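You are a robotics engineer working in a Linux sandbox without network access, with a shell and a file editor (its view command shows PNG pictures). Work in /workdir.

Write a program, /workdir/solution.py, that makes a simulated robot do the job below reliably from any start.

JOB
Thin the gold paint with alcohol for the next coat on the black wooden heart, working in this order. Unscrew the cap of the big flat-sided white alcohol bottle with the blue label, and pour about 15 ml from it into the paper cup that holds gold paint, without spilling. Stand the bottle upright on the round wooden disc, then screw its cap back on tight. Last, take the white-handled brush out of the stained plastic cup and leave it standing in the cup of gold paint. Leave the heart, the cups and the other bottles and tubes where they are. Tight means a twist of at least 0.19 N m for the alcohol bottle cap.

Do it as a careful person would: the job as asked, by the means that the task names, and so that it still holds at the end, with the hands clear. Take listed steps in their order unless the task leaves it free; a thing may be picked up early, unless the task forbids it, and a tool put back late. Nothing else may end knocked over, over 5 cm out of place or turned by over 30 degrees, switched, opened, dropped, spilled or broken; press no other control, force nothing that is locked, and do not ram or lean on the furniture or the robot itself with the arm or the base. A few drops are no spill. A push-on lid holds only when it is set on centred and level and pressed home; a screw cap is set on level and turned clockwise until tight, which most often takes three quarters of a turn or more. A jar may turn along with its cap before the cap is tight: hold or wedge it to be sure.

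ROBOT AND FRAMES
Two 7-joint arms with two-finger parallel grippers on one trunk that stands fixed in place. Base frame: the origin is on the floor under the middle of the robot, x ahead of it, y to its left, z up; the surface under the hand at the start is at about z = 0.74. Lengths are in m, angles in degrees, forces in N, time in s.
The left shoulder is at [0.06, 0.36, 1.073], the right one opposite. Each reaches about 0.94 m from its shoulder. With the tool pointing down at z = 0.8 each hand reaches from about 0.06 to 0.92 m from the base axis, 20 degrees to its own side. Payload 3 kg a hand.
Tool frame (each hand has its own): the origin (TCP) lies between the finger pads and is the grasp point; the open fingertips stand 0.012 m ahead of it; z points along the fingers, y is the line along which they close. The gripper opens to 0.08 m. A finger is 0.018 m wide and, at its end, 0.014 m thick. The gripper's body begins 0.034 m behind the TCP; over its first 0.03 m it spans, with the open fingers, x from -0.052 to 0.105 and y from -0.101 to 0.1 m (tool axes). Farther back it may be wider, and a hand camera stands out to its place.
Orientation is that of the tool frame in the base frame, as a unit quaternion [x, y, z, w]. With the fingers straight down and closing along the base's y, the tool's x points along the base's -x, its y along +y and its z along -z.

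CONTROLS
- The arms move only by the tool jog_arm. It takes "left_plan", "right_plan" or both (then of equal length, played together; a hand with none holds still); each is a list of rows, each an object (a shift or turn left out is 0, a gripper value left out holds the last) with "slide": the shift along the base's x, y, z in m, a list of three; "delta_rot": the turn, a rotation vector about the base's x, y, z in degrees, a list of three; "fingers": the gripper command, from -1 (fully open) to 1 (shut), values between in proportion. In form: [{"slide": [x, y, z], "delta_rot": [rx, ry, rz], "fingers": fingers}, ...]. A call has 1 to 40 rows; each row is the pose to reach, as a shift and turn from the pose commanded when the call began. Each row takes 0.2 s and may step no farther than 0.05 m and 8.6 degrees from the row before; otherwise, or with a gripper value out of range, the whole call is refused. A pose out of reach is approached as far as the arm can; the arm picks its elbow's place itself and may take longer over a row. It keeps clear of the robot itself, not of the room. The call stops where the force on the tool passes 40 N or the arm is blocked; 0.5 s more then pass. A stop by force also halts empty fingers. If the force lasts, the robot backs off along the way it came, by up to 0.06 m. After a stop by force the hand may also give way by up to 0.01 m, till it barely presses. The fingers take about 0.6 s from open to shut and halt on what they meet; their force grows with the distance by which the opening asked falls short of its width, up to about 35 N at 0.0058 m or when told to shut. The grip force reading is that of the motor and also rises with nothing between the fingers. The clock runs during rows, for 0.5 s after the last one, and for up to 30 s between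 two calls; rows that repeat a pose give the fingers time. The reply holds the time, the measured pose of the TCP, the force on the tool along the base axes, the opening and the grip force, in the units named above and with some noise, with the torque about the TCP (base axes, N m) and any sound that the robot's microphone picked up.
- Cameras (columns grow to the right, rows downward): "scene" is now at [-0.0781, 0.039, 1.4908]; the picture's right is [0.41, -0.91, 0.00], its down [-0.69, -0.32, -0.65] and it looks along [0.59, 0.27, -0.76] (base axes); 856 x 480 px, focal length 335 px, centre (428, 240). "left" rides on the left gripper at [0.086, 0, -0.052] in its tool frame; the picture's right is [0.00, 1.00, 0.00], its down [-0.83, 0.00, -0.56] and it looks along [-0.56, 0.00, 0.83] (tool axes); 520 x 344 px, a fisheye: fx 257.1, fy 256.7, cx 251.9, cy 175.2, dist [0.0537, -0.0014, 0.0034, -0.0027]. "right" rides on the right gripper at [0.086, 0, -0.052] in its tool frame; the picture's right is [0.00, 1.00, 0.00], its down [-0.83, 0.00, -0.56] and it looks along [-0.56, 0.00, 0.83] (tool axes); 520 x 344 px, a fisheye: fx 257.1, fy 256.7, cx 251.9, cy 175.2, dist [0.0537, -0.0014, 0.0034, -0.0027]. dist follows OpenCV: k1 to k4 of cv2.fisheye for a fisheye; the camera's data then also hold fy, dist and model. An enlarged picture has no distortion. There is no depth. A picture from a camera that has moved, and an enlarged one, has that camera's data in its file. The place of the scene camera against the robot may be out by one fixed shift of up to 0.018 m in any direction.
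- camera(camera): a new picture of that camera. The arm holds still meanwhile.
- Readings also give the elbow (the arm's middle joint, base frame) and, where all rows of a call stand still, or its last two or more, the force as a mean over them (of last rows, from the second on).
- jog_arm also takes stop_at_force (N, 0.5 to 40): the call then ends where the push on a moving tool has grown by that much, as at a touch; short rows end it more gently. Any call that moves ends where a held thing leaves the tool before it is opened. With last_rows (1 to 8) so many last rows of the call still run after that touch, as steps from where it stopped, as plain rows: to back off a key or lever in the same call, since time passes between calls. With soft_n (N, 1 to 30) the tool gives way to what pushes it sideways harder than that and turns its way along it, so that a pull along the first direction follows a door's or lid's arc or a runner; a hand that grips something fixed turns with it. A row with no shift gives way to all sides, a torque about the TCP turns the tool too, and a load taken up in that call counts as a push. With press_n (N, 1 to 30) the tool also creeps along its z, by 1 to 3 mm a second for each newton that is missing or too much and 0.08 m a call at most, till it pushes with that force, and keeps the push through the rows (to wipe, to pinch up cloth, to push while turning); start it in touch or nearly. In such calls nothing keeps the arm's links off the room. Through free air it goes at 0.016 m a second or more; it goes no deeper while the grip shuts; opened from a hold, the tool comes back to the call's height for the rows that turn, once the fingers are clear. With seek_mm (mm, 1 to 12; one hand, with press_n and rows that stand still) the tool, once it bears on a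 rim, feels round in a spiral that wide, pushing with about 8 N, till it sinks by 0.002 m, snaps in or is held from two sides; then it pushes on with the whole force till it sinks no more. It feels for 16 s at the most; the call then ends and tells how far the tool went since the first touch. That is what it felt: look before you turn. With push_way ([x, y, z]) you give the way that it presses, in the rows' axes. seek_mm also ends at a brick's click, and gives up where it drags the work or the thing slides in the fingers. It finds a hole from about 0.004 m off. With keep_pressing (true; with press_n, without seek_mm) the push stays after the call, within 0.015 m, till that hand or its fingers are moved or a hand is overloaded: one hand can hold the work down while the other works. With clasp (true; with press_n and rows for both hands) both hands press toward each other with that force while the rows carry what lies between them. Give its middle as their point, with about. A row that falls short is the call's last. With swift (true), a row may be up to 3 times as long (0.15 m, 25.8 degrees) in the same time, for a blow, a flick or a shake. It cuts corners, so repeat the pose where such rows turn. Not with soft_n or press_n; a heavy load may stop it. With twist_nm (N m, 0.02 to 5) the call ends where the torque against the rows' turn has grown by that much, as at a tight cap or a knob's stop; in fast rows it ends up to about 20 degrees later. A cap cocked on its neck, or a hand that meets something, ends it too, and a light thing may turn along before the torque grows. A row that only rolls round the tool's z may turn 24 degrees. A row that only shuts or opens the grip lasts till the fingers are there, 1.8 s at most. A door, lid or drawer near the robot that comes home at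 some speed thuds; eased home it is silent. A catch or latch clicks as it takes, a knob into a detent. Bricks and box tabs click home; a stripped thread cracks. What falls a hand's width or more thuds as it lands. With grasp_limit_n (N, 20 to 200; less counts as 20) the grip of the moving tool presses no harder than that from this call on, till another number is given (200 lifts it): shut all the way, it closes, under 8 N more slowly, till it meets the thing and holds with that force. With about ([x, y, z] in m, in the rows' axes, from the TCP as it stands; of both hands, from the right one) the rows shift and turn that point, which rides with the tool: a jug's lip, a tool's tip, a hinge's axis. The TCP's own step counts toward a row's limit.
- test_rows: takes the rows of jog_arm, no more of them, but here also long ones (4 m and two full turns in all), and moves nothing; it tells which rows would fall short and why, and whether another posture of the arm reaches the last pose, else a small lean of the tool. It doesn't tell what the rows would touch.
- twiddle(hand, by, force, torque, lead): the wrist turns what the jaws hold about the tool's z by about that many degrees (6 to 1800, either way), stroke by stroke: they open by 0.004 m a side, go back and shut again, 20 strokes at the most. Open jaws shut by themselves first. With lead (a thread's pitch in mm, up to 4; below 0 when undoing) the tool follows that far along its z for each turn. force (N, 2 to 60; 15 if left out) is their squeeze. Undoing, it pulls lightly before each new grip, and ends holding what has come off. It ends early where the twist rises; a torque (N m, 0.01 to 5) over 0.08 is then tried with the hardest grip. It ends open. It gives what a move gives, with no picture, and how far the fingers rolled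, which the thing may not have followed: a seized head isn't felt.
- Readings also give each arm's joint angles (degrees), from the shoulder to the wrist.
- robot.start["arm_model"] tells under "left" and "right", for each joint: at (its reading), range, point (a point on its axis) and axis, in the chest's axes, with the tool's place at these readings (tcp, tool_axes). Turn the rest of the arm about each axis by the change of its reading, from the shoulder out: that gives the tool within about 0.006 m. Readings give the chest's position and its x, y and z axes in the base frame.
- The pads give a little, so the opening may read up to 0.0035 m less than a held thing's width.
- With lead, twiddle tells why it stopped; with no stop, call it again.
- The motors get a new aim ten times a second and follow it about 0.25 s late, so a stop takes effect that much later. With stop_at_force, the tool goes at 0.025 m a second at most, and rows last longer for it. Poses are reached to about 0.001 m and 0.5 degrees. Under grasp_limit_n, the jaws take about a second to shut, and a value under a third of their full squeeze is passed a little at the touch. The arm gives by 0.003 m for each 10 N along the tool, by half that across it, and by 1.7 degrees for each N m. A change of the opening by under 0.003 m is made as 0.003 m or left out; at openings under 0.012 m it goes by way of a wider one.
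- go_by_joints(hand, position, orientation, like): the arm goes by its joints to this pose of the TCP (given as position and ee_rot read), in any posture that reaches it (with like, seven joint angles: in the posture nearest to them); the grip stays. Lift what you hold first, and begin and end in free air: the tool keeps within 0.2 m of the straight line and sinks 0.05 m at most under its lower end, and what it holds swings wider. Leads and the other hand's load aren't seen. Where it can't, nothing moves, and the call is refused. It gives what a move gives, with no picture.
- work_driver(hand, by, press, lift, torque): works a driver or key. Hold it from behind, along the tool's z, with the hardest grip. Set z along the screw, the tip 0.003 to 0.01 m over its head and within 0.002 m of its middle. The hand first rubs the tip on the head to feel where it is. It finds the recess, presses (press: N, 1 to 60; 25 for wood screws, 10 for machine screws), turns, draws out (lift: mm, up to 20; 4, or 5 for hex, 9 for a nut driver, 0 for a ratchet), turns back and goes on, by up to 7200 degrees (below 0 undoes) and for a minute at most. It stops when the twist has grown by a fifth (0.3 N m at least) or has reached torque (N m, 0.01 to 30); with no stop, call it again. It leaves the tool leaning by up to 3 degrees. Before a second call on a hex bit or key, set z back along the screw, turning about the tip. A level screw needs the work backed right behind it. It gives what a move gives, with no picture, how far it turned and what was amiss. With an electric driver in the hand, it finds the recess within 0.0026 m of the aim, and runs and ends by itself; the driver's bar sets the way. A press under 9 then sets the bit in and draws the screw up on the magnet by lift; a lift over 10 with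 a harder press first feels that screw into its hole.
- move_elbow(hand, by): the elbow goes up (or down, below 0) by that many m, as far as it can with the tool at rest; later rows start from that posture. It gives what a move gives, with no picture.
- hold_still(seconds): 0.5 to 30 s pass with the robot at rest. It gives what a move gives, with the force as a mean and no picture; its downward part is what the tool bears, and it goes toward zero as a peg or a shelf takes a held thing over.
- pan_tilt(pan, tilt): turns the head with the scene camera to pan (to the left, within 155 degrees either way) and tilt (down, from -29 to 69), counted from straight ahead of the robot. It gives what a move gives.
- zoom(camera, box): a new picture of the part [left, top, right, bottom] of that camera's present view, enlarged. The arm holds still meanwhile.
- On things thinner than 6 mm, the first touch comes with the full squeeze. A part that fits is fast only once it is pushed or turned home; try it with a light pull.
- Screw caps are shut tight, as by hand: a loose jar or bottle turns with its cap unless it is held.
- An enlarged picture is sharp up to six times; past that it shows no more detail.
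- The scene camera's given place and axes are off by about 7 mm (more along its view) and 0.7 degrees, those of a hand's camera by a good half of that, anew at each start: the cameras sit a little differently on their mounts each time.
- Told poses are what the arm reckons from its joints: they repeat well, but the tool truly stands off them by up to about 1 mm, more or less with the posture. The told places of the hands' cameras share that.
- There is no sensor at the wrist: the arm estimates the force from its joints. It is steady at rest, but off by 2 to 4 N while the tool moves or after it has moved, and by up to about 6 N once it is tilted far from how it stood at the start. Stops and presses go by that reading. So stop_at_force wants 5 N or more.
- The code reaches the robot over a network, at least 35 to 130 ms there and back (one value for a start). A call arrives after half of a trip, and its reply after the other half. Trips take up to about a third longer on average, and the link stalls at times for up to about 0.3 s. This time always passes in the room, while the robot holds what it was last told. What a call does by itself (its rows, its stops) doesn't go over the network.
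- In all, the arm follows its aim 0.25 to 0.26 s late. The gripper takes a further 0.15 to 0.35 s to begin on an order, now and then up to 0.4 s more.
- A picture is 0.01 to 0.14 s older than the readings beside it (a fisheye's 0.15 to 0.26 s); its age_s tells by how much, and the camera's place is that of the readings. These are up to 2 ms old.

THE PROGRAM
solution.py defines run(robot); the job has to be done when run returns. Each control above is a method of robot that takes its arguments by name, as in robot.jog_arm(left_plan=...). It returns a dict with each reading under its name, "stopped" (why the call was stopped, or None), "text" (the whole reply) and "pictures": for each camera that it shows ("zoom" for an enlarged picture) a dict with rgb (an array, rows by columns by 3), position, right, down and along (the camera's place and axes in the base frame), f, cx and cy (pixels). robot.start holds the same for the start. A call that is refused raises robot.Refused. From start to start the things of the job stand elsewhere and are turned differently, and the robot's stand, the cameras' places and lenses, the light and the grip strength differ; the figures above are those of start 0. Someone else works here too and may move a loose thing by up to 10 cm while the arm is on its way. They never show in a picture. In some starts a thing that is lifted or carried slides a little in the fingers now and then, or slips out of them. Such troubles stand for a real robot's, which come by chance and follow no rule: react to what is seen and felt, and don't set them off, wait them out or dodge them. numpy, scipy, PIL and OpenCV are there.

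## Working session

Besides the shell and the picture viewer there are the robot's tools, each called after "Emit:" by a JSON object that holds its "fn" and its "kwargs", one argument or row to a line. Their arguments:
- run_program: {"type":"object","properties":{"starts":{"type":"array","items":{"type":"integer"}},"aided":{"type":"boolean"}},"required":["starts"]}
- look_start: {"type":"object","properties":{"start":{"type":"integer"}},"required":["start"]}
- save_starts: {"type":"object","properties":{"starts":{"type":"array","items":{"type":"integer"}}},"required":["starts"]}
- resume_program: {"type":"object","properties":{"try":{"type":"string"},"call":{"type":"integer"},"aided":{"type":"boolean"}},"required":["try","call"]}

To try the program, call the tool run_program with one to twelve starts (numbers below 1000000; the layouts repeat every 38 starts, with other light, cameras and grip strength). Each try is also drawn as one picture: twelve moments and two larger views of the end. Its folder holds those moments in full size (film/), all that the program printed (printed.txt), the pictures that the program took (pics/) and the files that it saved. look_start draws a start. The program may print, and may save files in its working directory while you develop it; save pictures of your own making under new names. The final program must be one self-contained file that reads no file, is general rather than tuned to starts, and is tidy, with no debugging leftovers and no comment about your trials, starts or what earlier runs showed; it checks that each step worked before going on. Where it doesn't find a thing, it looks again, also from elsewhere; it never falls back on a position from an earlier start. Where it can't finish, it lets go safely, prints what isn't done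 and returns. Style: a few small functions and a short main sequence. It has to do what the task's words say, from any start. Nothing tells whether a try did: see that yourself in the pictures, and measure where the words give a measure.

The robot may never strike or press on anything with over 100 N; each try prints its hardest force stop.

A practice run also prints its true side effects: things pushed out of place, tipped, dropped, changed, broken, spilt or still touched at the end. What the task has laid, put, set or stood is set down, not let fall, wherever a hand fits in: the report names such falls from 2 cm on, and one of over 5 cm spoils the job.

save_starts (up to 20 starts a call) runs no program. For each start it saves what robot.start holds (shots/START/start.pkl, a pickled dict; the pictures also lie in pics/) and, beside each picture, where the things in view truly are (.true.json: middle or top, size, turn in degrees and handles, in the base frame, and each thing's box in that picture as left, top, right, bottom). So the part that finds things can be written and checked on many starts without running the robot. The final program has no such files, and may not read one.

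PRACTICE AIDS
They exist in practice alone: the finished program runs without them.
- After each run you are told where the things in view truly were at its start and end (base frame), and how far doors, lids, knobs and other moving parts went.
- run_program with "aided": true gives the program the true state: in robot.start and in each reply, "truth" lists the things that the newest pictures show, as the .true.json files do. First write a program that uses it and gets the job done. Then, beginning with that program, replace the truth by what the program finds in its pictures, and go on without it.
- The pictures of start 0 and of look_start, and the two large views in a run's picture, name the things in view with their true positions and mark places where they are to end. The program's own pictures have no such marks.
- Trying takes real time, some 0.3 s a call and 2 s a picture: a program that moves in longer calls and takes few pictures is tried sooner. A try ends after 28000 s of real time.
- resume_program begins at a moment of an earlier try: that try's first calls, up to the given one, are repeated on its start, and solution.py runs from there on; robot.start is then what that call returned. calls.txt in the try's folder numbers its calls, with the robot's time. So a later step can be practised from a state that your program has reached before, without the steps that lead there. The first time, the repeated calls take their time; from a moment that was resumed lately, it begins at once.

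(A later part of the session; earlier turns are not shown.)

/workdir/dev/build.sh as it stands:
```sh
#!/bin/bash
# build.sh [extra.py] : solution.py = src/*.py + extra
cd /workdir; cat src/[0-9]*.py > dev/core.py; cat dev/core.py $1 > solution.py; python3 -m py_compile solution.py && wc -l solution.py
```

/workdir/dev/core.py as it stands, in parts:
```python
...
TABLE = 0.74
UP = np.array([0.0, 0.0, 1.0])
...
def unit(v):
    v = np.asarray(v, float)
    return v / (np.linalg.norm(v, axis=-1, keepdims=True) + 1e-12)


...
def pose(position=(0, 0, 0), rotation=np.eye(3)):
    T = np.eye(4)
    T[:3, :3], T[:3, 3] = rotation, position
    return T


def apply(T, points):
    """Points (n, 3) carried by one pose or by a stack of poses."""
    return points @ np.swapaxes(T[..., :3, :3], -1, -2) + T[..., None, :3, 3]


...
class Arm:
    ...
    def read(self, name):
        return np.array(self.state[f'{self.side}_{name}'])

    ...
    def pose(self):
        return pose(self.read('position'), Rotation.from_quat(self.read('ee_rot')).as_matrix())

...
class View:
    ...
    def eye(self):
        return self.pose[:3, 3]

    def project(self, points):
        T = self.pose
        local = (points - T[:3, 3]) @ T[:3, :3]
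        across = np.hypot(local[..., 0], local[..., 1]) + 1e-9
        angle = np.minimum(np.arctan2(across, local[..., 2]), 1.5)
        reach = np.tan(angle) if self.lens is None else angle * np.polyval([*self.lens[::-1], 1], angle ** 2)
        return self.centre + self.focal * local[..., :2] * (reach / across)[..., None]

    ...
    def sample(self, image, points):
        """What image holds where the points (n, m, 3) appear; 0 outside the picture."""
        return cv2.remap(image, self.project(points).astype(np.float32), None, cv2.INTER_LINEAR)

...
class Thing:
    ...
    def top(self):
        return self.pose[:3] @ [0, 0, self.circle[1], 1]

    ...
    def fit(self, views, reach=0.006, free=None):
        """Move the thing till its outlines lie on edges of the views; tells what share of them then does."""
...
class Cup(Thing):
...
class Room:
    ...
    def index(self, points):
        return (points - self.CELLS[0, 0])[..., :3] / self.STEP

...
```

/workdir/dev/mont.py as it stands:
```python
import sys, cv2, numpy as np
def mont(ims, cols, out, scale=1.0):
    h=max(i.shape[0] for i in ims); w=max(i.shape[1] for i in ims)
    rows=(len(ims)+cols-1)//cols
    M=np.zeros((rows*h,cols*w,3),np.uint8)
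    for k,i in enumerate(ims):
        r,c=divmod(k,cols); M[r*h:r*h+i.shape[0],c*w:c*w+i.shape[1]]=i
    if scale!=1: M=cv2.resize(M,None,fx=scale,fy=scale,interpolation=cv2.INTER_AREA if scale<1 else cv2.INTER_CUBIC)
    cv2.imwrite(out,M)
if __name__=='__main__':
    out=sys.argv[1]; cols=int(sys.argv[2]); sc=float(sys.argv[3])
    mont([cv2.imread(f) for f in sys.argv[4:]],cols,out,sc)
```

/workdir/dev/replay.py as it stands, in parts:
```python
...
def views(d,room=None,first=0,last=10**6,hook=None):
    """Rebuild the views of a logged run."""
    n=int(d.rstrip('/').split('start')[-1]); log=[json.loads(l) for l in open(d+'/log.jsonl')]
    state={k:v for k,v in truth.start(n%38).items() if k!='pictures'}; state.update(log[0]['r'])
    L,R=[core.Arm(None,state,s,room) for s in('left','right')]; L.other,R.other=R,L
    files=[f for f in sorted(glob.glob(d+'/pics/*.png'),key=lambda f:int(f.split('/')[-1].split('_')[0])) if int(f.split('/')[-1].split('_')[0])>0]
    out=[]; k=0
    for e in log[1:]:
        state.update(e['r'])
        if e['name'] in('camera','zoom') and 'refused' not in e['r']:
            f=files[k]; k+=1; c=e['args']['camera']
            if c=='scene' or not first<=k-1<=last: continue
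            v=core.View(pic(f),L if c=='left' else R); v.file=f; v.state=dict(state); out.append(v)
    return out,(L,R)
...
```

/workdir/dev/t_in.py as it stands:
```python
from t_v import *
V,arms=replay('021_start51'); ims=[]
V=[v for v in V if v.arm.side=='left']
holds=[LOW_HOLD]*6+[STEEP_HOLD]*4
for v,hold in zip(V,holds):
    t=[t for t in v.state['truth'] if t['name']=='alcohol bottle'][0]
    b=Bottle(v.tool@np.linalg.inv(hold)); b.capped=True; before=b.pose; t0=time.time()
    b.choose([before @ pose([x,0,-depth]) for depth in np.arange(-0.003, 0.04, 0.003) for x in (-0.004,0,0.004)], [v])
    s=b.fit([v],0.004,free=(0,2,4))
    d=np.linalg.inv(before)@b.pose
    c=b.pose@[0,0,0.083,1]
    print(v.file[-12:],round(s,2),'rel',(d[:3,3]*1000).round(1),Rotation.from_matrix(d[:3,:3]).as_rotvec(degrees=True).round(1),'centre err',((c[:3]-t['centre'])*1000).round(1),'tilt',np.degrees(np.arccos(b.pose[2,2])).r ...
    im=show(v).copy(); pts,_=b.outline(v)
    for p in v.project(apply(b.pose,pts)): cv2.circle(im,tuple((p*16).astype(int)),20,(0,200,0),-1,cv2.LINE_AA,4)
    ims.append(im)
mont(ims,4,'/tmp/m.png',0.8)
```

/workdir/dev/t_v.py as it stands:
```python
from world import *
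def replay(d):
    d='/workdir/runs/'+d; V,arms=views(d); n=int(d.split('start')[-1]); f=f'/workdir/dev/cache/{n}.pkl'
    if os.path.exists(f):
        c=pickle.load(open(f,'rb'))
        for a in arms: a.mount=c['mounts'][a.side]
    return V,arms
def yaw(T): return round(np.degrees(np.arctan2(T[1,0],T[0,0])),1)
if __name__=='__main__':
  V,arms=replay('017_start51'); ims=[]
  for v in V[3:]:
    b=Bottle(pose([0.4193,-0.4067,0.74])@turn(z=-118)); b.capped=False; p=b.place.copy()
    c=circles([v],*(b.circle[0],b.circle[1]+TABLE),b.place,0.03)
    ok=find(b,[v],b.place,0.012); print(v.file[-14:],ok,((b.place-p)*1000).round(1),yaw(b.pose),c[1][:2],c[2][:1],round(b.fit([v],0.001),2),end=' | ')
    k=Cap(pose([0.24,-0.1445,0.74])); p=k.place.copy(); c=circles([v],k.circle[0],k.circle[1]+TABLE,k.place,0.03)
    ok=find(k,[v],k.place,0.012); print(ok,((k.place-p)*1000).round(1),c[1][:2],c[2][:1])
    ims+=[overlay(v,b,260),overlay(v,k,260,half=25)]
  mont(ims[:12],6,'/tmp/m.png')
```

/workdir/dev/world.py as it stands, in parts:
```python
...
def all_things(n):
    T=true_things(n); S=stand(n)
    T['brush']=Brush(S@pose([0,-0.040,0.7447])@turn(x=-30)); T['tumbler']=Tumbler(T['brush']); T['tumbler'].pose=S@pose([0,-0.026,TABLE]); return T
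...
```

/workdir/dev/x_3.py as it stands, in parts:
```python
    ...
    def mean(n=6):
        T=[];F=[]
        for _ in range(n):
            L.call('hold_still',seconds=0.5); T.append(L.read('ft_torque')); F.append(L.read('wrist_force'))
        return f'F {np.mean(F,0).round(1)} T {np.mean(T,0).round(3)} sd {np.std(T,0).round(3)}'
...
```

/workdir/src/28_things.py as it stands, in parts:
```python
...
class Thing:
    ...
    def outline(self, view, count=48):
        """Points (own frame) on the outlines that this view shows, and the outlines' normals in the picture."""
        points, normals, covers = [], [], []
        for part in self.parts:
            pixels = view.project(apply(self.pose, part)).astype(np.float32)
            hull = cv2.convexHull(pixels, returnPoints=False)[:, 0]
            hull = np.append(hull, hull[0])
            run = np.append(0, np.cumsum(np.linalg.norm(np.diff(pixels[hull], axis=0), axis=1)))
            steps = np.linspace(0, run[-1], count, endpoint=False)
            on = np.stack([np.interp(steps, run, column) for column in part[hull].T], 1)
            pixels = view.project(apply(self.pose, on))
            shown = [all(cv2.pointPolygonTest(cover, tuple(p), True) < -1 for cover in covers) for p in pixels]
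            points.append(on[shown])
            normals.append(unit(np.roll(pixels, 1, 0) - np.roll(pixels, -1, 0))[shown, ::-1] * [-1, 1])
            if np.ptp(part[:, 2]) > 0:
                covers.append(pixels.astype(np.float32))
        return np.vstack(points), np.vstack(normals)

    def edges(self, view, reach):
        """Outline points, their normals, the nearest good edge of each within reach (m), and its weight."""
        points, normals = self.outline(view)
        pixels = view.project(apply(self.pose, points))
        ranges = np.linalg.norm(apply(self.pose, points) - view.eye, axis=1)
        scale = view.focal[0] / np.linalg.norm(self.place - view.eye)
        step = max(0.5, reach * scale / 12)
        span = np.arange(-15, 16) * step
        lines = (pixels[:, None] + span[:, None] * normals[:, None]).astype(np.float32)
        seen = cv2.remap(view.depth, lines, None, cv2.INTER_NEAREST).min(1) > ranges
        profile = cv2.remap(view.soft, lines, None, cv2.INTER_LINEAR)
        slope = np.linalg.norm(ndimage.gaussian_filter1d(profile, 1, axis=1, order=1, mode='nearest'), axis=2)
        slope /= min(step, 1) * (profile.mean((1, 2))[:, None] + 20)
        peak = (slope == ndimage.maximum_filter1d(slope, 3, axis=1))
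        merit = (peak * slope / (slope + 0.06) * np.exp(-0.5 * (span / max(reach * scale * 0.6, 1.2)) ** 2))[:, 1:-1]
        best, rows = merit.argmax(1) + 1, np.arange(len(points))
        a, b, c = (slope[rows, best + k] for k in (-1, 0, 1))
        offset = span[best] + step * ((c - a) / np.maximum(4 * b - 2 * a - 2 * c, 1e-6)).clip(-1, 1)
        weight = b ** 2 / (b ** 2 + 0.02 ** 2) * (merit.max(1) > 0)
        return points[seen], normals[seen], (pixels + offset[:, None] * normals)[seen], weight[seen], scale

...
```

```bash
cd /workdir; python3 - <<'E'
import re
f='dev/replay.py'; s=open(f).read()
s=s.replace("    out=[]; k=0\n","    out=[]; k=0; files=files[-sum(e['name'] in('camera','zoom') and 'refused' not in e['r'] for e in log):]\n"); open(f,'w').write(s)
f='src/28_things.py'; s=open(f).read()
old=s[s.index("        points, normals, covers = [], [], []"):s.index("    def edges(self")]
new='''        points, normals, covers = [], [], []
        facing = Rotation.align_vectors(UP, apply(self.pose, np.vstack(self.parts)).mean(0) - view.eye)[0]

        def flat(local):
            rays = facing.apply(apply(self.pose, local) - view.eye)
            return np.float32(view.focal[0] * rays[:, :2] / np.maximum(rays[:, 2:], 0.005))
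        for part in self.parts:
            hull = cv2.convexHull(flat(part), returnPoints=False)[:, 0]
            corners = part[np.append(hull, hull[0])]
            run = np.append(0, np.cumsum(np.linalg.norm(np.diff(view.project(apply(self.pose, corners)), axis=0), axis=1)))
            steps = np.linspace(0, run[-1], count, endpoint=False)
            on = np.stack([np.interp(steps, run, column) for column in corners.T], 1)
            pixels = view.project(apply(self.pose, on))
            shown = [all(cv2.pointPolygonTest(cover, p.tolist(), True) < -1 for cover in covers) for p in flat(on)]
            points.append(on[shown])
            normals.append(unit(np.roll(pixels, 1, 0) - np.roll(pixels, -1, 0))[shown, ::-1] * [-1, 1])
            if np.ptp(part[:, 2]) > 0:
                covers.append(flat(part))
        return np.vstack(points), np.vstack(normals)

'''
s=s.replace(old,new); open(f,'w').write(s)
E
dev/build.sh; /tmp/py t_in.py
```

```text
1312 solution.py
332_left.png 0.65 rel [-4.   0.   0.9] [ 0.  -1.1 -0. ] centre err [0.6 6.  0.9] tilt 1.1 0 0.1
335_left.png 0.96 rel [ 2.4  0.  -1.9] [ 0.  -0.9  0. ] centre err [ 0.4  1.  -1.9] tilt 38.9 40 0.1
342_left.png 0.84 rel [  2.1  -0.  -10.5] [0.  0.2 0. ] centre err [-0.2 -1.7 -2.8] tilt 0.4 0 0.1
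345_left.png 0.56 rel [-4.8 -0.  -8.9] [ 0.   3.4 -0. ] centre err [ 0.4  0.7 -0.2] tilt 43.4 40 0.1
353_left.png 0.52 rel [  6.5   0.  -27.1] [-0.  -0.9 -0. ] centre err [ 1.1  1.9 -2.5] tilt 0.8 0 0.1
356_left.png 0.54 rel [  6.9   0.  -26. ] [-0.  -0.8  0. ] centre err [ 1.   1.6 -0. ] tilt 39.0 39 0.1
363_left.png 0.9 rel [ 2.9  0.  -2.9] [-0.   0.1 -0. ] centre err [ 1.1 -2.2 -3.2] tilt 0.4 0 0.1
366_left.png 0.84 rel [ 3.6  0.  -3.1] [ 0.  -0.9  0. ] centre err [ 0.4  0.9 -3.3] tilt 39.2 40 0.1
373_left.png 0.42 rel [  0.4   0.  -20.2] [-0.  -0.4 -0. ] centre err [  0.7   5.4 -10.6] tilt 0.2 0 0.1
377_left.png 0.45 rel [-1.8  0.  -8.4] [-0.   6.1 -0. ] centre err [ 0.3 -2.3 -0.1] tilt 46.1 40 0.1
```

View /tmp/m.png

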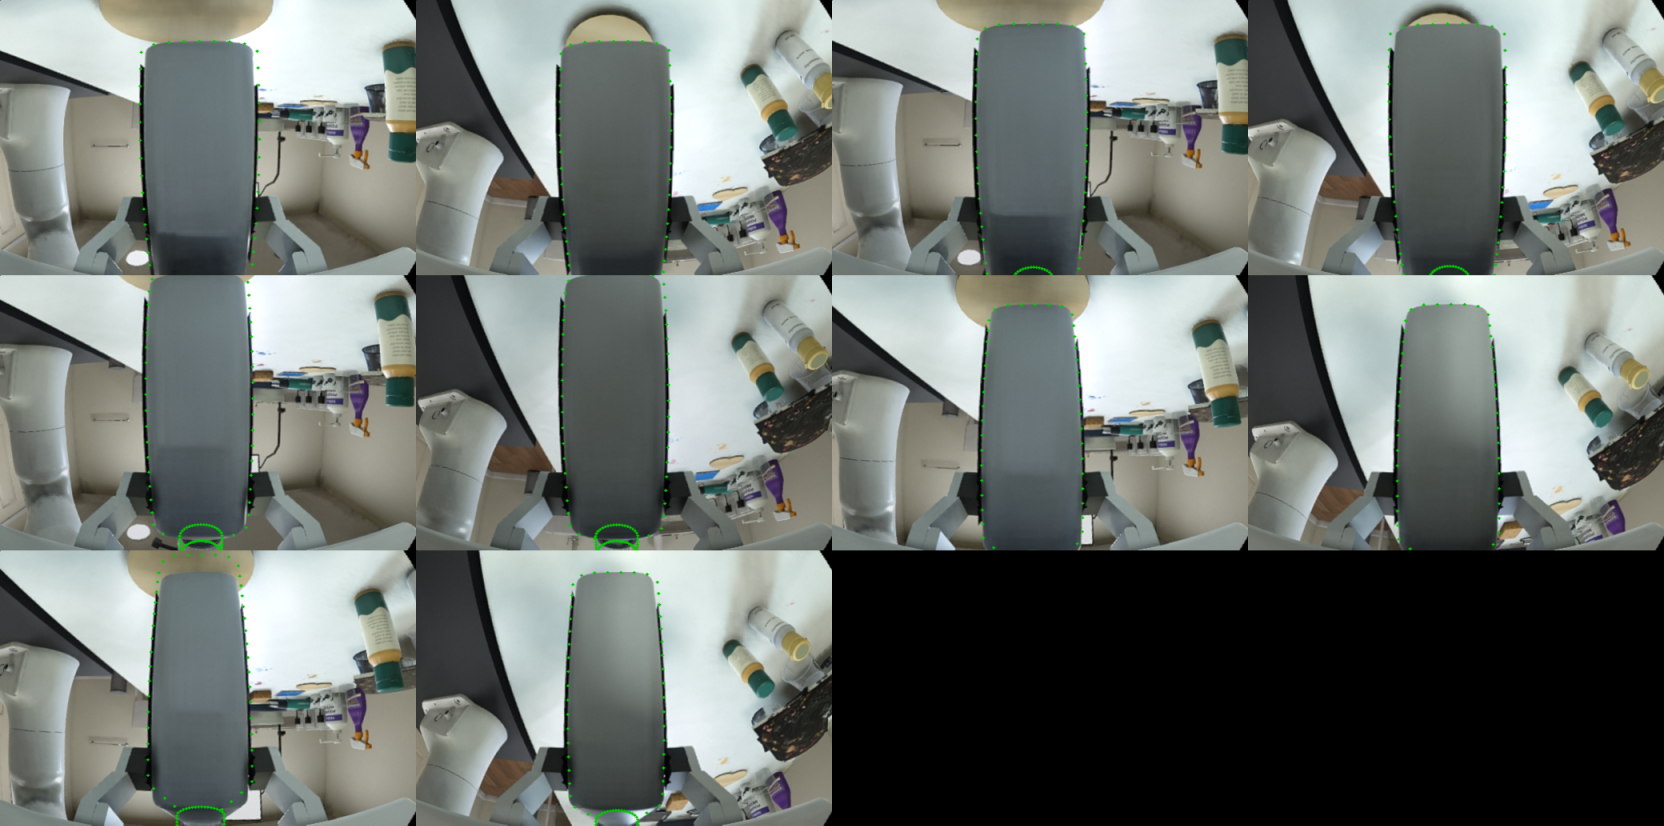

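```bash
cd /workdir; python3 - <<'E'
f='src/28_things.py'; s=open(f).read()
old=s[s.index("        points, normals, covers = [], [], []"):s.index("    def edges(self")]
new='''        points, normals, covers = [], [], []
        for part in self.parts:
            pixels = view.project(apply(self.pose, part)).astype(np.float32)
            hull = cv2.convexHull(pixels, returnPoints=False)[:, 0]
            hull = np.append(hull, hull[0])
            run = np.append(0, np.cumsum(np.linalg.norm(np.diff(pixels[hull], axis=0), axis=1)))
            steps = np.linspace(0, run[-1], count, endpoint=False)
            on = np.stack([np.interp(steps, run, column) for column in part[hull].T], 1)
            pixels = view.project(apply(self.pose, on))
            shown = [all(cv2.pointPolygonTest(cover, tuple(p), True) < -1 for cover in covers) for p in pixels]
            points.append(on[shown])
            normals.append(unit(np.roll(pixels, 1, 0) - np.roll(pixels, -1, 0))[shown, ::-1] * [-1, 1])
            if np.ptp(part[:, 2]) > 0:
                covers.append(pixels.astype(np.float32))
        return np.vstack(points), np.vstack(normals)

'''
s=s.replace(old,new); open(f,'w').write(s)
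E
dev/build.sh; python3 dev/mont.py /tmp/m.png 4 0.8 runs/010_start13/pics/{089,109,114,116,118,120,122,124}_zoom.png; ls runs/010_start13/ runs/010_start13/pics | tr '\n' ' '; cat runs/010_start13/pics/116_zoom.json; sed -n 105,128p runs/010_start13/calls.txt | cut -c1-200
```

```text
1308 solution.py
runs/010_start13/: calls.txt film film.png log.jsonl pics printed.txt solution.py  runs/010_start13/pics: 079_right.json 079_right.png 088_left.json 088_left.png 089_zoom.json 089_zoom.png 092_zoom.json 092_zoom.png 094_zoom.json 094_zoom.png 096_zoom.json 096_zoom.png 098_zoom.json 098_zoom.png 101_zoom.json 101_zoom.png 103_zoom.json 103_zoom.png 105_zoom.json 105_zoom.png 107_zoom.json 107_zoom.png 109_zoom.json 109_zoom.png 111_zoom.json 111_zoom.png 114_zoom.json 114_zoom.png 116_zoom.json 116_zoom.png 118_zoom.json 118_zoom.png 120_zoom.json 120_zoom.png 122_zoom.json 122_zoom.png 124_zoom.json 124_zoom.png {"position": [0.3789, 0.3308, 1.0664], "right": [-0.915, -0.0029, -0.4034], "down": [0.2223, 0.8307, -0.5103], "along": [0.3366, -0.5567, -0.7595], "f": 1452.9, "cx": 300.5, "cy": 307.9, "age_s": 0.204}105 135.5 s zoom
```

View /tmp/m.png

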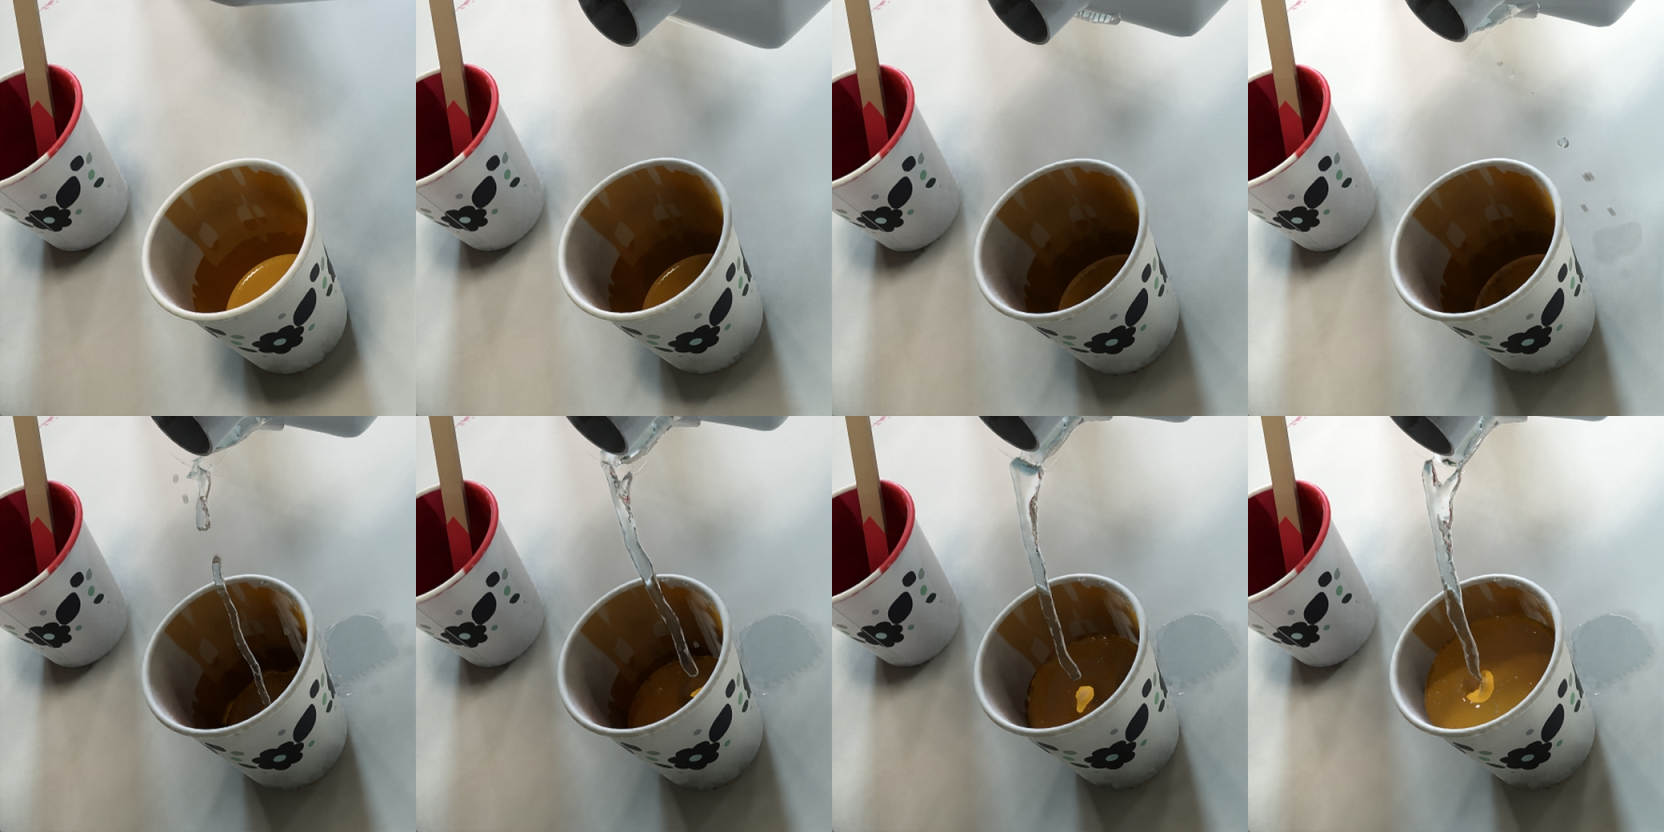

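```bash
cd /workdir; cat runs/010_start13/printed.txt | tail -30 | cut -c1-220; cat > dev/t_lv.py <<'E'
from t_v import *
DEPTHS=np.arange(0.006,0.046,0.00025)
def wall(cup,view):
    away=np.arctan2(*(cup.place-view.eye)[1::-1])+np.radians(np.arange(-55,56,2.5))
    r=0.0188+0.113*DEPTHS[:,None]
    P=cup.place+np.stack(np.broadcast_arrays(r*np.cos(away),r*np.sin(away),DEPTHS[:,None]),-1)
    X=P+(view.eye-P)*((cup.top[2]-P[...,2])/(view.eye[2]-P[...,2]))[...,None]
    seen=np.linalg.norm(X-cup.top,axis=2)<0.0225
    return view.sample(view.soft,P),seen
if __name__=='__main__':
  V,arms=replay('010_start13'); V=[v for v in V if 'zoom' in v.file]; ims=[]
  cup=Cup(pose([0.5033,0.1285,TABLE])); print(cup.fit(V[:1],0.004),cup.place)
  for v in V[::4][:3]+V[-7:]:
    im,seen=wall(cup,v); L=np.log(im+8).mean(2)
    g=-ndimage.gaussian_filter1d(L,2,axis=0,order=1)*4
    g=np.ma.median(np.ma.array(g,mask=~ndimage.binary_erosion(seen,np.ones((7,1)),border_value=1)),axis=1).filled(0)
    k=g.argmax(); print(v.file[-12:],DEPTHS[k]*1000,g[k].round(3),'min',DEPTHS[g.argmin()]*1000,g.min().round(3),np.sort(g[np.abs(np.arange(len(g))-k)>8])[-1].round(3))
    a=np.clip(im*2.5*seen[...,None],0,255).astype(np.uint8)[::-1,:,::-1]; a=cv2.resize(a,None,fx=2,fy=3); b=np.zeros((len(a),70,3),np.uint8)
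    cv2.polylines(b,[np.int32(np.c_[25+g[::-1]*200,np.arange(len(g))*3])],False,(255,255,255)); ims.append(np.hstack([a,b]))
  mont(ims,10,'/tmp/m.png')
E
/tmp/py t_lv.py
```

```text
best_ik 9.5 [ -53.  -47.  102.  130.  158.   36. -118.] [-85. -51. 121.  96.  38.  82. -26.]
best_ik 27.9 [-19.  -8.  -3. 156.  68.  80.   6.] [-19.  -8.  -3. 156.  68.  80.   6.]
connect 60.93569925159228 6.375097279474339e-16 3.3051422681630385
 right t 109.3 p [0.4736, 0.1027, 0.982] q [-52.0, -49.8, 101.1, 130.5, 157.4, 36.8, -114.0] F [-0.7, -2.1, -1.7] T [0.17, -0.27, -0.03] open 0.0508 gf 41.6
 right t 113.4 p [0.4499, 0.074, 0.9001] q [-63.8, -38.9, 114.6, 128.1, 77.0, 30.1, -54.1] F [0.2, 0.5, -1.6] T [0.12, -0.24, -0.01] open 0.0508 gf 41.7
50 115.2 {'name': 'alcohol bottle', 'centre': [0.437, 0.057, 0.85], 'size': [0.076, 0.051, 0.166], 'yaw': 47.0, 'tilt': 50, 'foot_top_z': [0.767, 0.933]} , tilt: [12.4, 44.5] [-1.8, 1.7, -3.3] [-0.05, -0.32, -0.18]
55 116.8 {'name': 'alcohol bottle', 'centre': [0.434, 0.054, 0.837], 'size': [0.076, 0.051, 0.166], 'yaw': 47.0, 'tilt': 55, 'foot_top_z': [0.757, 0.917]} , tilt: [12.4, 44.5] [-0.9, 0.3, -1.5] [-0.01, -0.11, -0.04]
60 118.7 {'name': 'alcohol bottle', 'centre': [0.431, 0.05, 0.835], 'size': [0.076, 0.051, 0.166], 'yaw': 46.0, 'tilt': 60, 'foot_top_z': [0.76, 0.91]} , tilt: [12.4, 44.5] [0.3, 0.8, -2.8] [-0.06, -0.14, -0.1]
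65 120.3 {'name': 'alcohol bottle', 'centre': [0.43, 0.049, 0.833], 'size': [0.076, 0.051, 0.166], 'yaw': 46.0, 'tilt': 65, 'foot_top_z': [0.762, 0.903]} , tilt: [12.4, 44.5] [-1.4, 1.3, -2.1] [-0.04, -0.3, -0.06]
70 122.2 {'name': 'alcohol bottle', 'centre': [0.428, 0.047, 0.832], 'size': [0.076, 0.051, 0.166], 'yaw': 44.0, 'tilt': 70, 'foot_top_z': [0.767, 0.897]} , tilt: [12.4, 44.5] [-0.3, 2.0, -1.0] [-0.13, -0.1, 0.02]
72 123.5 {'name': 'alcohol bottle', 'centre': [0.428, 0.047, 0.836], 'size': [0.076, 0.051, 0.166], 'yaw': 45.0, 'tilt': 72, 'foot_top_z': [0.774, 0.899]} , tilt: [12.4, 44.5] [0.3, 2.6, -2.1] [-0.21, -0.08, 0.05]
74 124.5 {'name': 'alcohol bottle', 'centre': [0.427, 0.046, 0.839], 'size': [0.076, 0.051, 0.166], 'yaw': 44.0, 'tilt': 74, 'foot_top_z': [0.778, 0.899]} , tilt: [12.4, 44.5] [0.7, 3.3, -2.3] [-0.31, -0.03, 0.01]
76 125.8 {'name': 'alcohol bottle', 'centre': [0.428, 0.046, 0.843], 'size': [0.076, 0.051, 0.166], 'yaw': 42.0, 'tilt': 76, 'foot_top_z': [0.785, 0.901]} , tilt: [12.4, 44.5] [-0.1, 1.9, -2.9] [-0.17, -0.16, -0.08]
78 127.0 {'name': 'alcohol bottle', 'centre': [0.427, 0.046, 0.847], 'size': [0.076, 0.051, 0.166], 'yaw': 42.0, 'tilt': 78, 'foot_top_z': [0.792, 0.902]} , tilt: [12.4, 44.5] [-0.8, 1.9, -3.3] [-0.17, -0.19, -0.02]
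80 128.1 {'name': 'alcohol bottle', 'centre': [0.428, 0.046, 0.851], 'size': [0.076, 0.051, 0.166], 'yaw': 41.0, 'tilt': 80, 'foot_top_z': [0.798, 0.903]} , tilt: [12.4, 44.5] [-0.8, 1.2, -4.6] [-0.16, -0.13, -0.03]
82 129.1 {'name': 'alcohol bottle', 'centre': [0.427, 0.047, 0.854], 'size': [0.076, 0.051, 0.166], 'yaw': 37.0, 'tilt': 82, 'foot_top_z': [0.804, 0.904]} , tilt: [12.4, 44.5] [-0.1, 2.3, -4.4] [-0.35, -0.14, -0.03]
84 130.6 {'name': 'alcohol bottle', 'centre': [0.427, 0.046, 0.858], 'size': [0.076, 0.051, 0.166], 'yaw': 31.0, 'tilt': 85, 'foot_top_z': [0.811, 0.905]} , tilt: [12.4, 44.5] [-0.9, 1.5, -3.2] [-0.19, -0.17, 0.11]
86 131.6 {'name': 'alcohol bottle', 'centre': [0.428, 0.047, 0.862], 'size': [0.076, 0.051, 0.166], 'yaw': 26.0, 'tilt': 86, 'foot_top_z': [0.817, 0.907]} , tilt: [12.4, 44.5] [-0.8, 0.7, -2.2] [-0.16, -0.13, -0.02]
88 132.9 {'name': 'alcohol bottle', 'centre': [0.427, 0.047, 0.866], 'size': [0.076, 0.051, 0.166], 'yaw': 8.0, 'tilt': 88, 'foot_top_z': [0.824, 0.907]} , tilt: [12.4, 44.5] [-2.1, 1.7, -3.0] [-0.29, -0.28, 0.09]
90 134.1 {'name': 'alcohol bottle', 'centre': [0.429, 0.047, 0.869], 'size': [0.076, 0.051, 0.166], 'yaw': -40.0, 'tilt': 90, 'foot_top_z': [0.83, 0.908]} , tilt: [12.4, 44.5] [-1.1, 1.8, -2.1] [-0.33, -0.16, -0.02]
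92 135.4 {'name': 'alcohol bottle', 'centre': [0.429, 0.049, 0.873], 'size': [0.076, 0.051, 0.166], 'yaw': -88.0, 'tilt': 92, 'foot_top_z': [0.83, 0.915]} , tilt: [12.4, 44.5] [-1.3, 2.0, -1.2] [-0.26, -0.25, 0.03]
0.53138095 [0.5034 0.1304 0.74  ]
089_zoom.png 12.250000000000005 0.677 min 33.00000000000002 -0.233 0.01
098_zoom.png 12.000000000000005 0.679 min 33.00000000000002 -0.184 0.014
107_zoom.png 12.250000000000005 0.623 min 32.50000000000002 -0.154 0.011
111_zoom.png 12.250000000000005 0.54 min 33.00000000000002 -0.208 0.008
114_zoom.png 12.250000000000005 0.511 min 9.750000000000004 -0.174 0.008
116_zoom.png 12.000000000000005 0.516 min 33.00000000000002 -0.19 0.021
118_zoom.png 13.500000000000007 0.154 min 33.00000000000002 -0.16 0.062
120_zoom.png 21.00000000000001 0.221 min 25.000000000000014 -0.134 0.046
122_zoom.png 32.00000000000002 0.094 min 33.50000000000002 -0.192 0.027
124_zoom.png 20.25000000000001 0.054 min 43.50000000000003 -0.081 0.047
```

View /tmp/m.png

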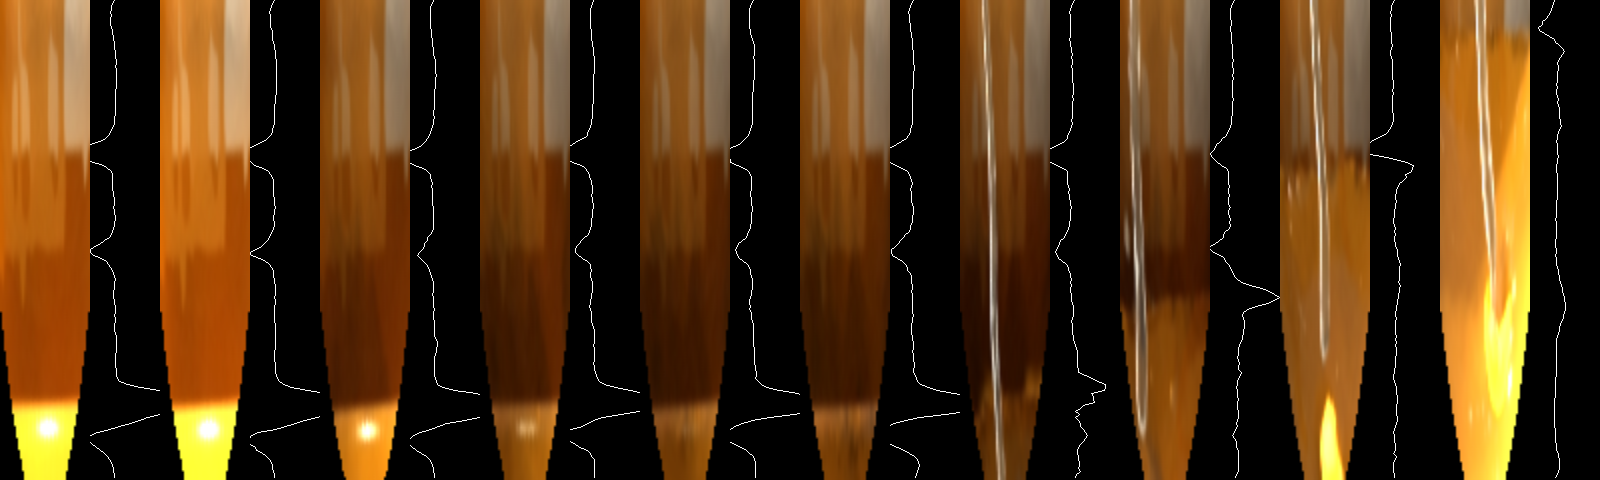

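```bash
cd /workdir; grep -m2 '"zoom"' runs/019_start51/log.jsonl | cut -c1-600; tail -22 runs/010_start13/calls.txt; grep -n -B2 -A3 zoom runs/019_start51/calls.txt | head -30
```

```text
{"name": "zoom", "wall": 92.3, "args": {"camera": "left", "box": [136, 117, 362, 344]}, "r": {"stopped": null, "1.89 times; it has an f, cx and cy of its own": "", "truth": [{"name": "alcohol bottle", "centre": [0.93, 0.114, 0.823], "size": [0.076, 0.051, 0.166], "yaw": 92.0, "tilt": 0, "foot_top_z": [0.74, 0.906]}, {"name": "gold paint cup", "centre": [0.499, 0.133, 0.768], "size": [0.054, 0.054, 0.056], "yaw": 99.0, "tilt": 0, "foot_top_z": [0.74, 0.796]}, {"name": "round blank", "centre": [0.35, -0.15, 0.743], "size": [0.1, 0.1, 0.006], "yaw": -14.0, "tilt": 0, "foot_top_z": [0.74, 0.746]},
{"name": "zoom", "wall": 189.1, "args": {"camera": "left", "box": [121, 0, 371, 249]}, "r": {"stopped": null, "1.66 times; it has an f, cx and cy of its own": "", "truth": [{"name": "alcohol bottle", "centre": [0.408, -0.282, 0.823], "size": [0.076, 0.051, 0.166], "yaw": -79.0, "tilt": 0, "foot_top_z": [0.74, 0.906]}, {"name": "gold paint cup", "centre": [0.499, 0.133, 0.768], "size": [0.054, 0.054, 0.056], "yaw": 99.0, "tilt": 0, "foot_top_z": [0.74, 0.796]}, {"name": "round blank", "centre": [0.35, -0.15, 0.743], "size": [0.1, 0.1, 0.006], "yaw": -14.0, "tilt": 0, "foot_top_z": [0.74, 0.746]
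84 123.5 s jog_arm
85 123.5 s zoom
86 124.5 s jog_arm
87 124.6 s zoom
88 125.8 s jog_arm
89 125.8 s zoom
90 127.0 s jog_arm
91 127.1 s zoom
92 128.1 s jog_arm
93 128.2 s zoom
94 129.1 s jog_arm
95 129.2 s zoom
96 130.6 s jog_arm
97 130.6 s zoom
98 131.6 s jog_arm
99 131.7 s zoom
100 132.9 s jog_arm
101 133.0 s zoom
102 134.1 s jog_arm
103 134.2 s zoom
104 135.4 s jog_arm
105 135.5 s zoom
9-9 47.8 s hold_still
10-10 47.9 s camera
11:11 48.0 s zoom
12-12 50.1 s jog_arm
13-13 51.3 s jog_arm
14-14 52.8 s jog_arm
--
40-40 105.1 s hold_still
41-41 105.2 s camera
42:42 105.3 s zoom
43-43 107.6 s jog_arm
44-44 109.4 s jog_arm
45-45 110.5 s hold_still
46-46 110.6 s camera
47:47 110.7 s zoom
48-48 112.5 s jog_arm
49-49 114.1 s jog_arm
50-50 116.9 s jog_arm
--
137-137 299.8 s hold_still
138-138 299.9 s camera
139:139 300.1 s zoom
140-140 302.5 s jog_arm
141-141 304.3 s jog_arm
142-142 305.7 s jog_arm
--
144-144 308.3 s hold_still
145-145 308.4 s camera
146:146 308.5 s zoom
147-147 310.1 s go_by_joints
```

```bash
cd /workdir; cat > dev/t_l.py <<'E'
from world import *
for n in range(38):
    T=all_things(n); d=T['disc'].place; c=T['cup'].place; b=T['bottle'].place; t=T['tumbler'].place
    f=lambda p:(np.linalg.norm(p+0.08*UP-[0.06,0.36,1.073]).round(2),np.linalg.norm(p+0.08*UP-[0.06,-0.36,1.073]).round(2))
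    print(n,'disc',d[:2].round(2),*f(d),'cup',c[:2].round(2),*f(c),'bottle',b[:2].round(2),*f(b),'tumb',t[:2].round(2),*f(t))
E
/tmp/py t_l.py
```

```text
0 disc [ 0.52 -0.1 ] 0.7 0.59 cup [0.54 0.2 ] 0.57 0.78 bottle [0.82 0.56] 0.82 1.22 tumb [0.79 0.37] 0.77 1.06
1 disc [ 0.48 -0.21] 0.75 0.52 cup [0.51 0.05] 0.6 0.66 bottle [ 0.92 -0.09] 1.0 0.94 tumb [0.87 0.06] 0.9 0.95
2 disc [ 0.4  -0.01] 0.56 0.55 cup [0.44 0.09] 0.53 0.64 bottle [0.93 0.2 ] 0.92 1.07 tumb [0.82 0.21] 0.82 0.98
3 disc [ 0.91 -0.22] 1.06 0.9 cup [ 0.74 -0.53] 1.14 0.74 bottle [ 0.31 -0.52] 0.95 0.39 tumb [ 0.48 -0.41] 0.91 0.49
4 disc [ 0.38 -0.31] 0.78 0.41 cup [0.49 0.04] 0.59 0.64 bottle [ 0.92 -0.09] 1.0 0.93 tumb [0.82 0.01] 0.88 0.88
5 disc [ 0.26 -0.01] 0.49 0.47 cup [ 0.72 -0.01] 0.8 0.79 bottle [0.94 0.16] 0.93 1.05 tumb [0.82 0.11] 0.84 0.93
6 disc [0.29 0.12] 0.42 0.58 cup [0.48 0.  ] 0.61 0.61 bottle [0.94 0.21] 0.92 1.08 tumb [0.82 0.11] 0.84 0.93
7 disc [ 0.38 -0.1 ] 0.61 0.48 cup [0.54 0.31] 0.54 0.86 bottle [0.96 0.3 ] 0.94 1.15 tumb [0.82 0.21] 0.82 0.98
8 disc [0.36 0.01] 0.53 0.54 cup [0.67 0.  ] 0.75 0.75 bottle [0.96 0.42] 0.93 1.22 tumb [0.79 0.37] 0.77 1.06
9 disc [0.24 0.03] 0.45 0.49 cup [0.66 0.1 ] 0.7 0.8 bottle [0.93 0.16] 0.93 1.05 tumb [0.82 0.21] 0.82 0.98
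10 disc [ 0.25 -0.17] 0.61 0.37 cup [ 0.48 -0.06] 0.65 0.57 bottle [ 0.91 -0.07] 0.98 0.93 tumb [0.82 0.06] 0.86 0.9
11 disc [ 0.29 -0.03] 0.52 0.47 cup [0.48 0.07] 0.58 0.65 bottle [0.82 0.  ] 0.88 0.88 tumb [0.87 0.11] 0.89 0.97
12 disc [0.3  0.16] 0.4 0.62 cup [ 0.82 -0.01] 0.88 0.87 bottle [0.95 0.22] 0.93 1.09 tumb [0.87 0.11] 0.89 0.97
13 disc [ 0.35 -0.15] 0.64 0.44 cup [0.5  0.13] 0.56 0.71 bottle [0.93 0.11] 0.94 1.02 tumb [0.82 0.11] 0.84 0.93
14 disc [0.45 0.16] 0.51 0.7 cup [0.56 0.22] 0.58 0.81 bottle [ 0.82 -0.01] 0.88 0.88 tumb [0.87 0.11] 0.89 0.97
15 disc [ 0.27 -0.06] 0.53 0.45 cup [0.79 0.02] 0.84 0.86 bottle [0.91 0.07] 0.94 0.99 tumb [0.82 0.11] 0.84 0.93
16 disc [ 0.39 -0.14] 0.65 0.47 cup [0.5  0.04] 0.6 0.64 bottle [ 0.89 -0.02] 0.95 0.94 tumb [0.82 0.11] 0.84 0.93
17 disc [ 0.91 -0.36] 1.14 0.89 cup [ 0.49 -0.32] 0.85 0.5 bottle [ 0.24 -0.34] 0.77 0.31 tumb [ 0.43 -0.46] 0.93 0.46
18 disc [0.43 0.23] 0.46 0.74 cup [0.73 0.12] 0.75 0.86 bottle [0.96 0.23] 0.94 1.1 tumb [0.82 0.21] 0.82 0.98
19 disc [ 0.26 -0.14] 0.59 0.39 cup [0.51 0.18] 0.55 0.75 bottle [0.87 0.2 ] 0.86 1.02 tumb [0.82 0.11] 0.84 0.93
20 disc [ 0.41 -0.09] 0.62 0.51 cup [0.43 0.09] 0.52 0.63 bottle [ 0.89 -0.03] 0.95 0.93 tumb [0.82 0.06] 0.86 0.9
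21 disc [0.34 0.18] 0.42 0.66 cup [ 0.5  -0.02] 0.63 0.61 bottle [0.91 0.08] 0.93 1.0 tumb [0.82 0.11] 0.84 0.93
22 disc [ 0.32 -0.36] 0.81 0.36 cup [ 0.69 -0.41] 1.02 0.68 bottle [ 0.97 -0.39] 1.2 0.94 tumb [ 0.82 -0.29] 1.03 0.81
23 disc [0.27 0.16] 0.38 0.61 cup [0.77 0.28] 0.76 0.99 bottle [0.8  0.04] 0.84 0.87 tumb [0.82 0.16] 0.83 0.95
24 disc [ 0.41 -0.06] 0.6 0.53 cup [0.76 0.09] 0.79 0.87 bottle [0.95 0.24] 0.93 1.1 tumb [0.82 0.21] 0.82 0.98
25 disc [0.23 0.12] 0.39 0.56 cup [ 0.7 -0. ] 0.78 0.78 bottle [0.93 0.2 ] 0.92 1.06 tumb [0.82 0.11] 0.84 0.93
26 disc [ 0.9 -0.1] 1.0 0.92 cup [ 0.54 -0.28] 0.84 0.55 bottle [ 0.35 -0.26] 0.73 0.4 tumb [ 0.48 -0.41] 0.91 0.49
27 disc [ 0.51 -0.13] 0.71 0.56 cup [0.5  0.26] 0.52 0.8 bottle [0.86 0.55] 0.86 1.24 tumb [0.79 0.37] 0.77 1.06
28 disc [0.3  0.19] 0.38 0.65 cup [0.52 0.32] 0.52 0.86 bottle [0.96 0.32] 0.94 1.16 tumb [0.82 0.21] 0.82 0.98
29 disc [ 0.29 -0.19] 0.64 0.38 cup [0.52 0.  ] 0.63 0.64 bottle [ 0.95 -0.22] 1.09 0.93 tumb [ 0.82 -0.09] 0.92 0.85
30 disc [ 0.29 -0.27] 0.72 0.36 cup [ 0.68 -0.1 ] 0.81 0.71 bottle [ 0.93 -0.12] 1.03 0.94 tumb [0.82 0.01] 0.88 0.88
31 disc [0.25 0.15] 0.38 0.6 cup [0.85 0.09] 0.87 0.94 bottle [0.96 0.25] 0.94 1.11 tumb [0.82 0.21] 0.82 0.98
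32 disc [0.23 0.1 ] 0.4 0.56 cup [0.53 0.29] 0.54 0.85 bottle [0.96 0.23] 0.94 1.1 tumb [0.82 0.21] 0.82 0.98
33 disc [ 0.47 -0.08] 0.65 0.56 cup [0.52 0.31] 0.53 0.85 bottle [0.91 0.5 ] 0.89 1.23 tumb [0.79 0.45] 0.78 1.12
34 disc [ 0.27 -0.07] 0.54 0.44 cup [ 0.78 -0.  ] 0.84 0.84 bottle [0.94 0.15] 0.94 1.05 tumb [0.82 0.11] 0.84 0.93
35 disc [0.25 0.27] 0.33 0.7 cup [0.46 0.4 ] 0.47 0.89 bottle [0.96 0.32] 0.94 1.16 tumb [0.82 0.41] 0.81 1.11
36 disc [ 0.94 -0.33] 1.15 0.92 cup [ 0.84 -0.38] 1.11 0.82 bottle [ 0.39 -0.38] 0.85 0.42 tumb [ 0.53 -0.36] 0.89 0.53
37 disc [ 0.96 -0.22] 1.1 0.94 cup [ 0.53 -0.22] 0.78 0.55 bottle [ 0.35 -0.22] 0.7 0.41 tumb [ 0.53 -0.36] 0.89 0.53
```

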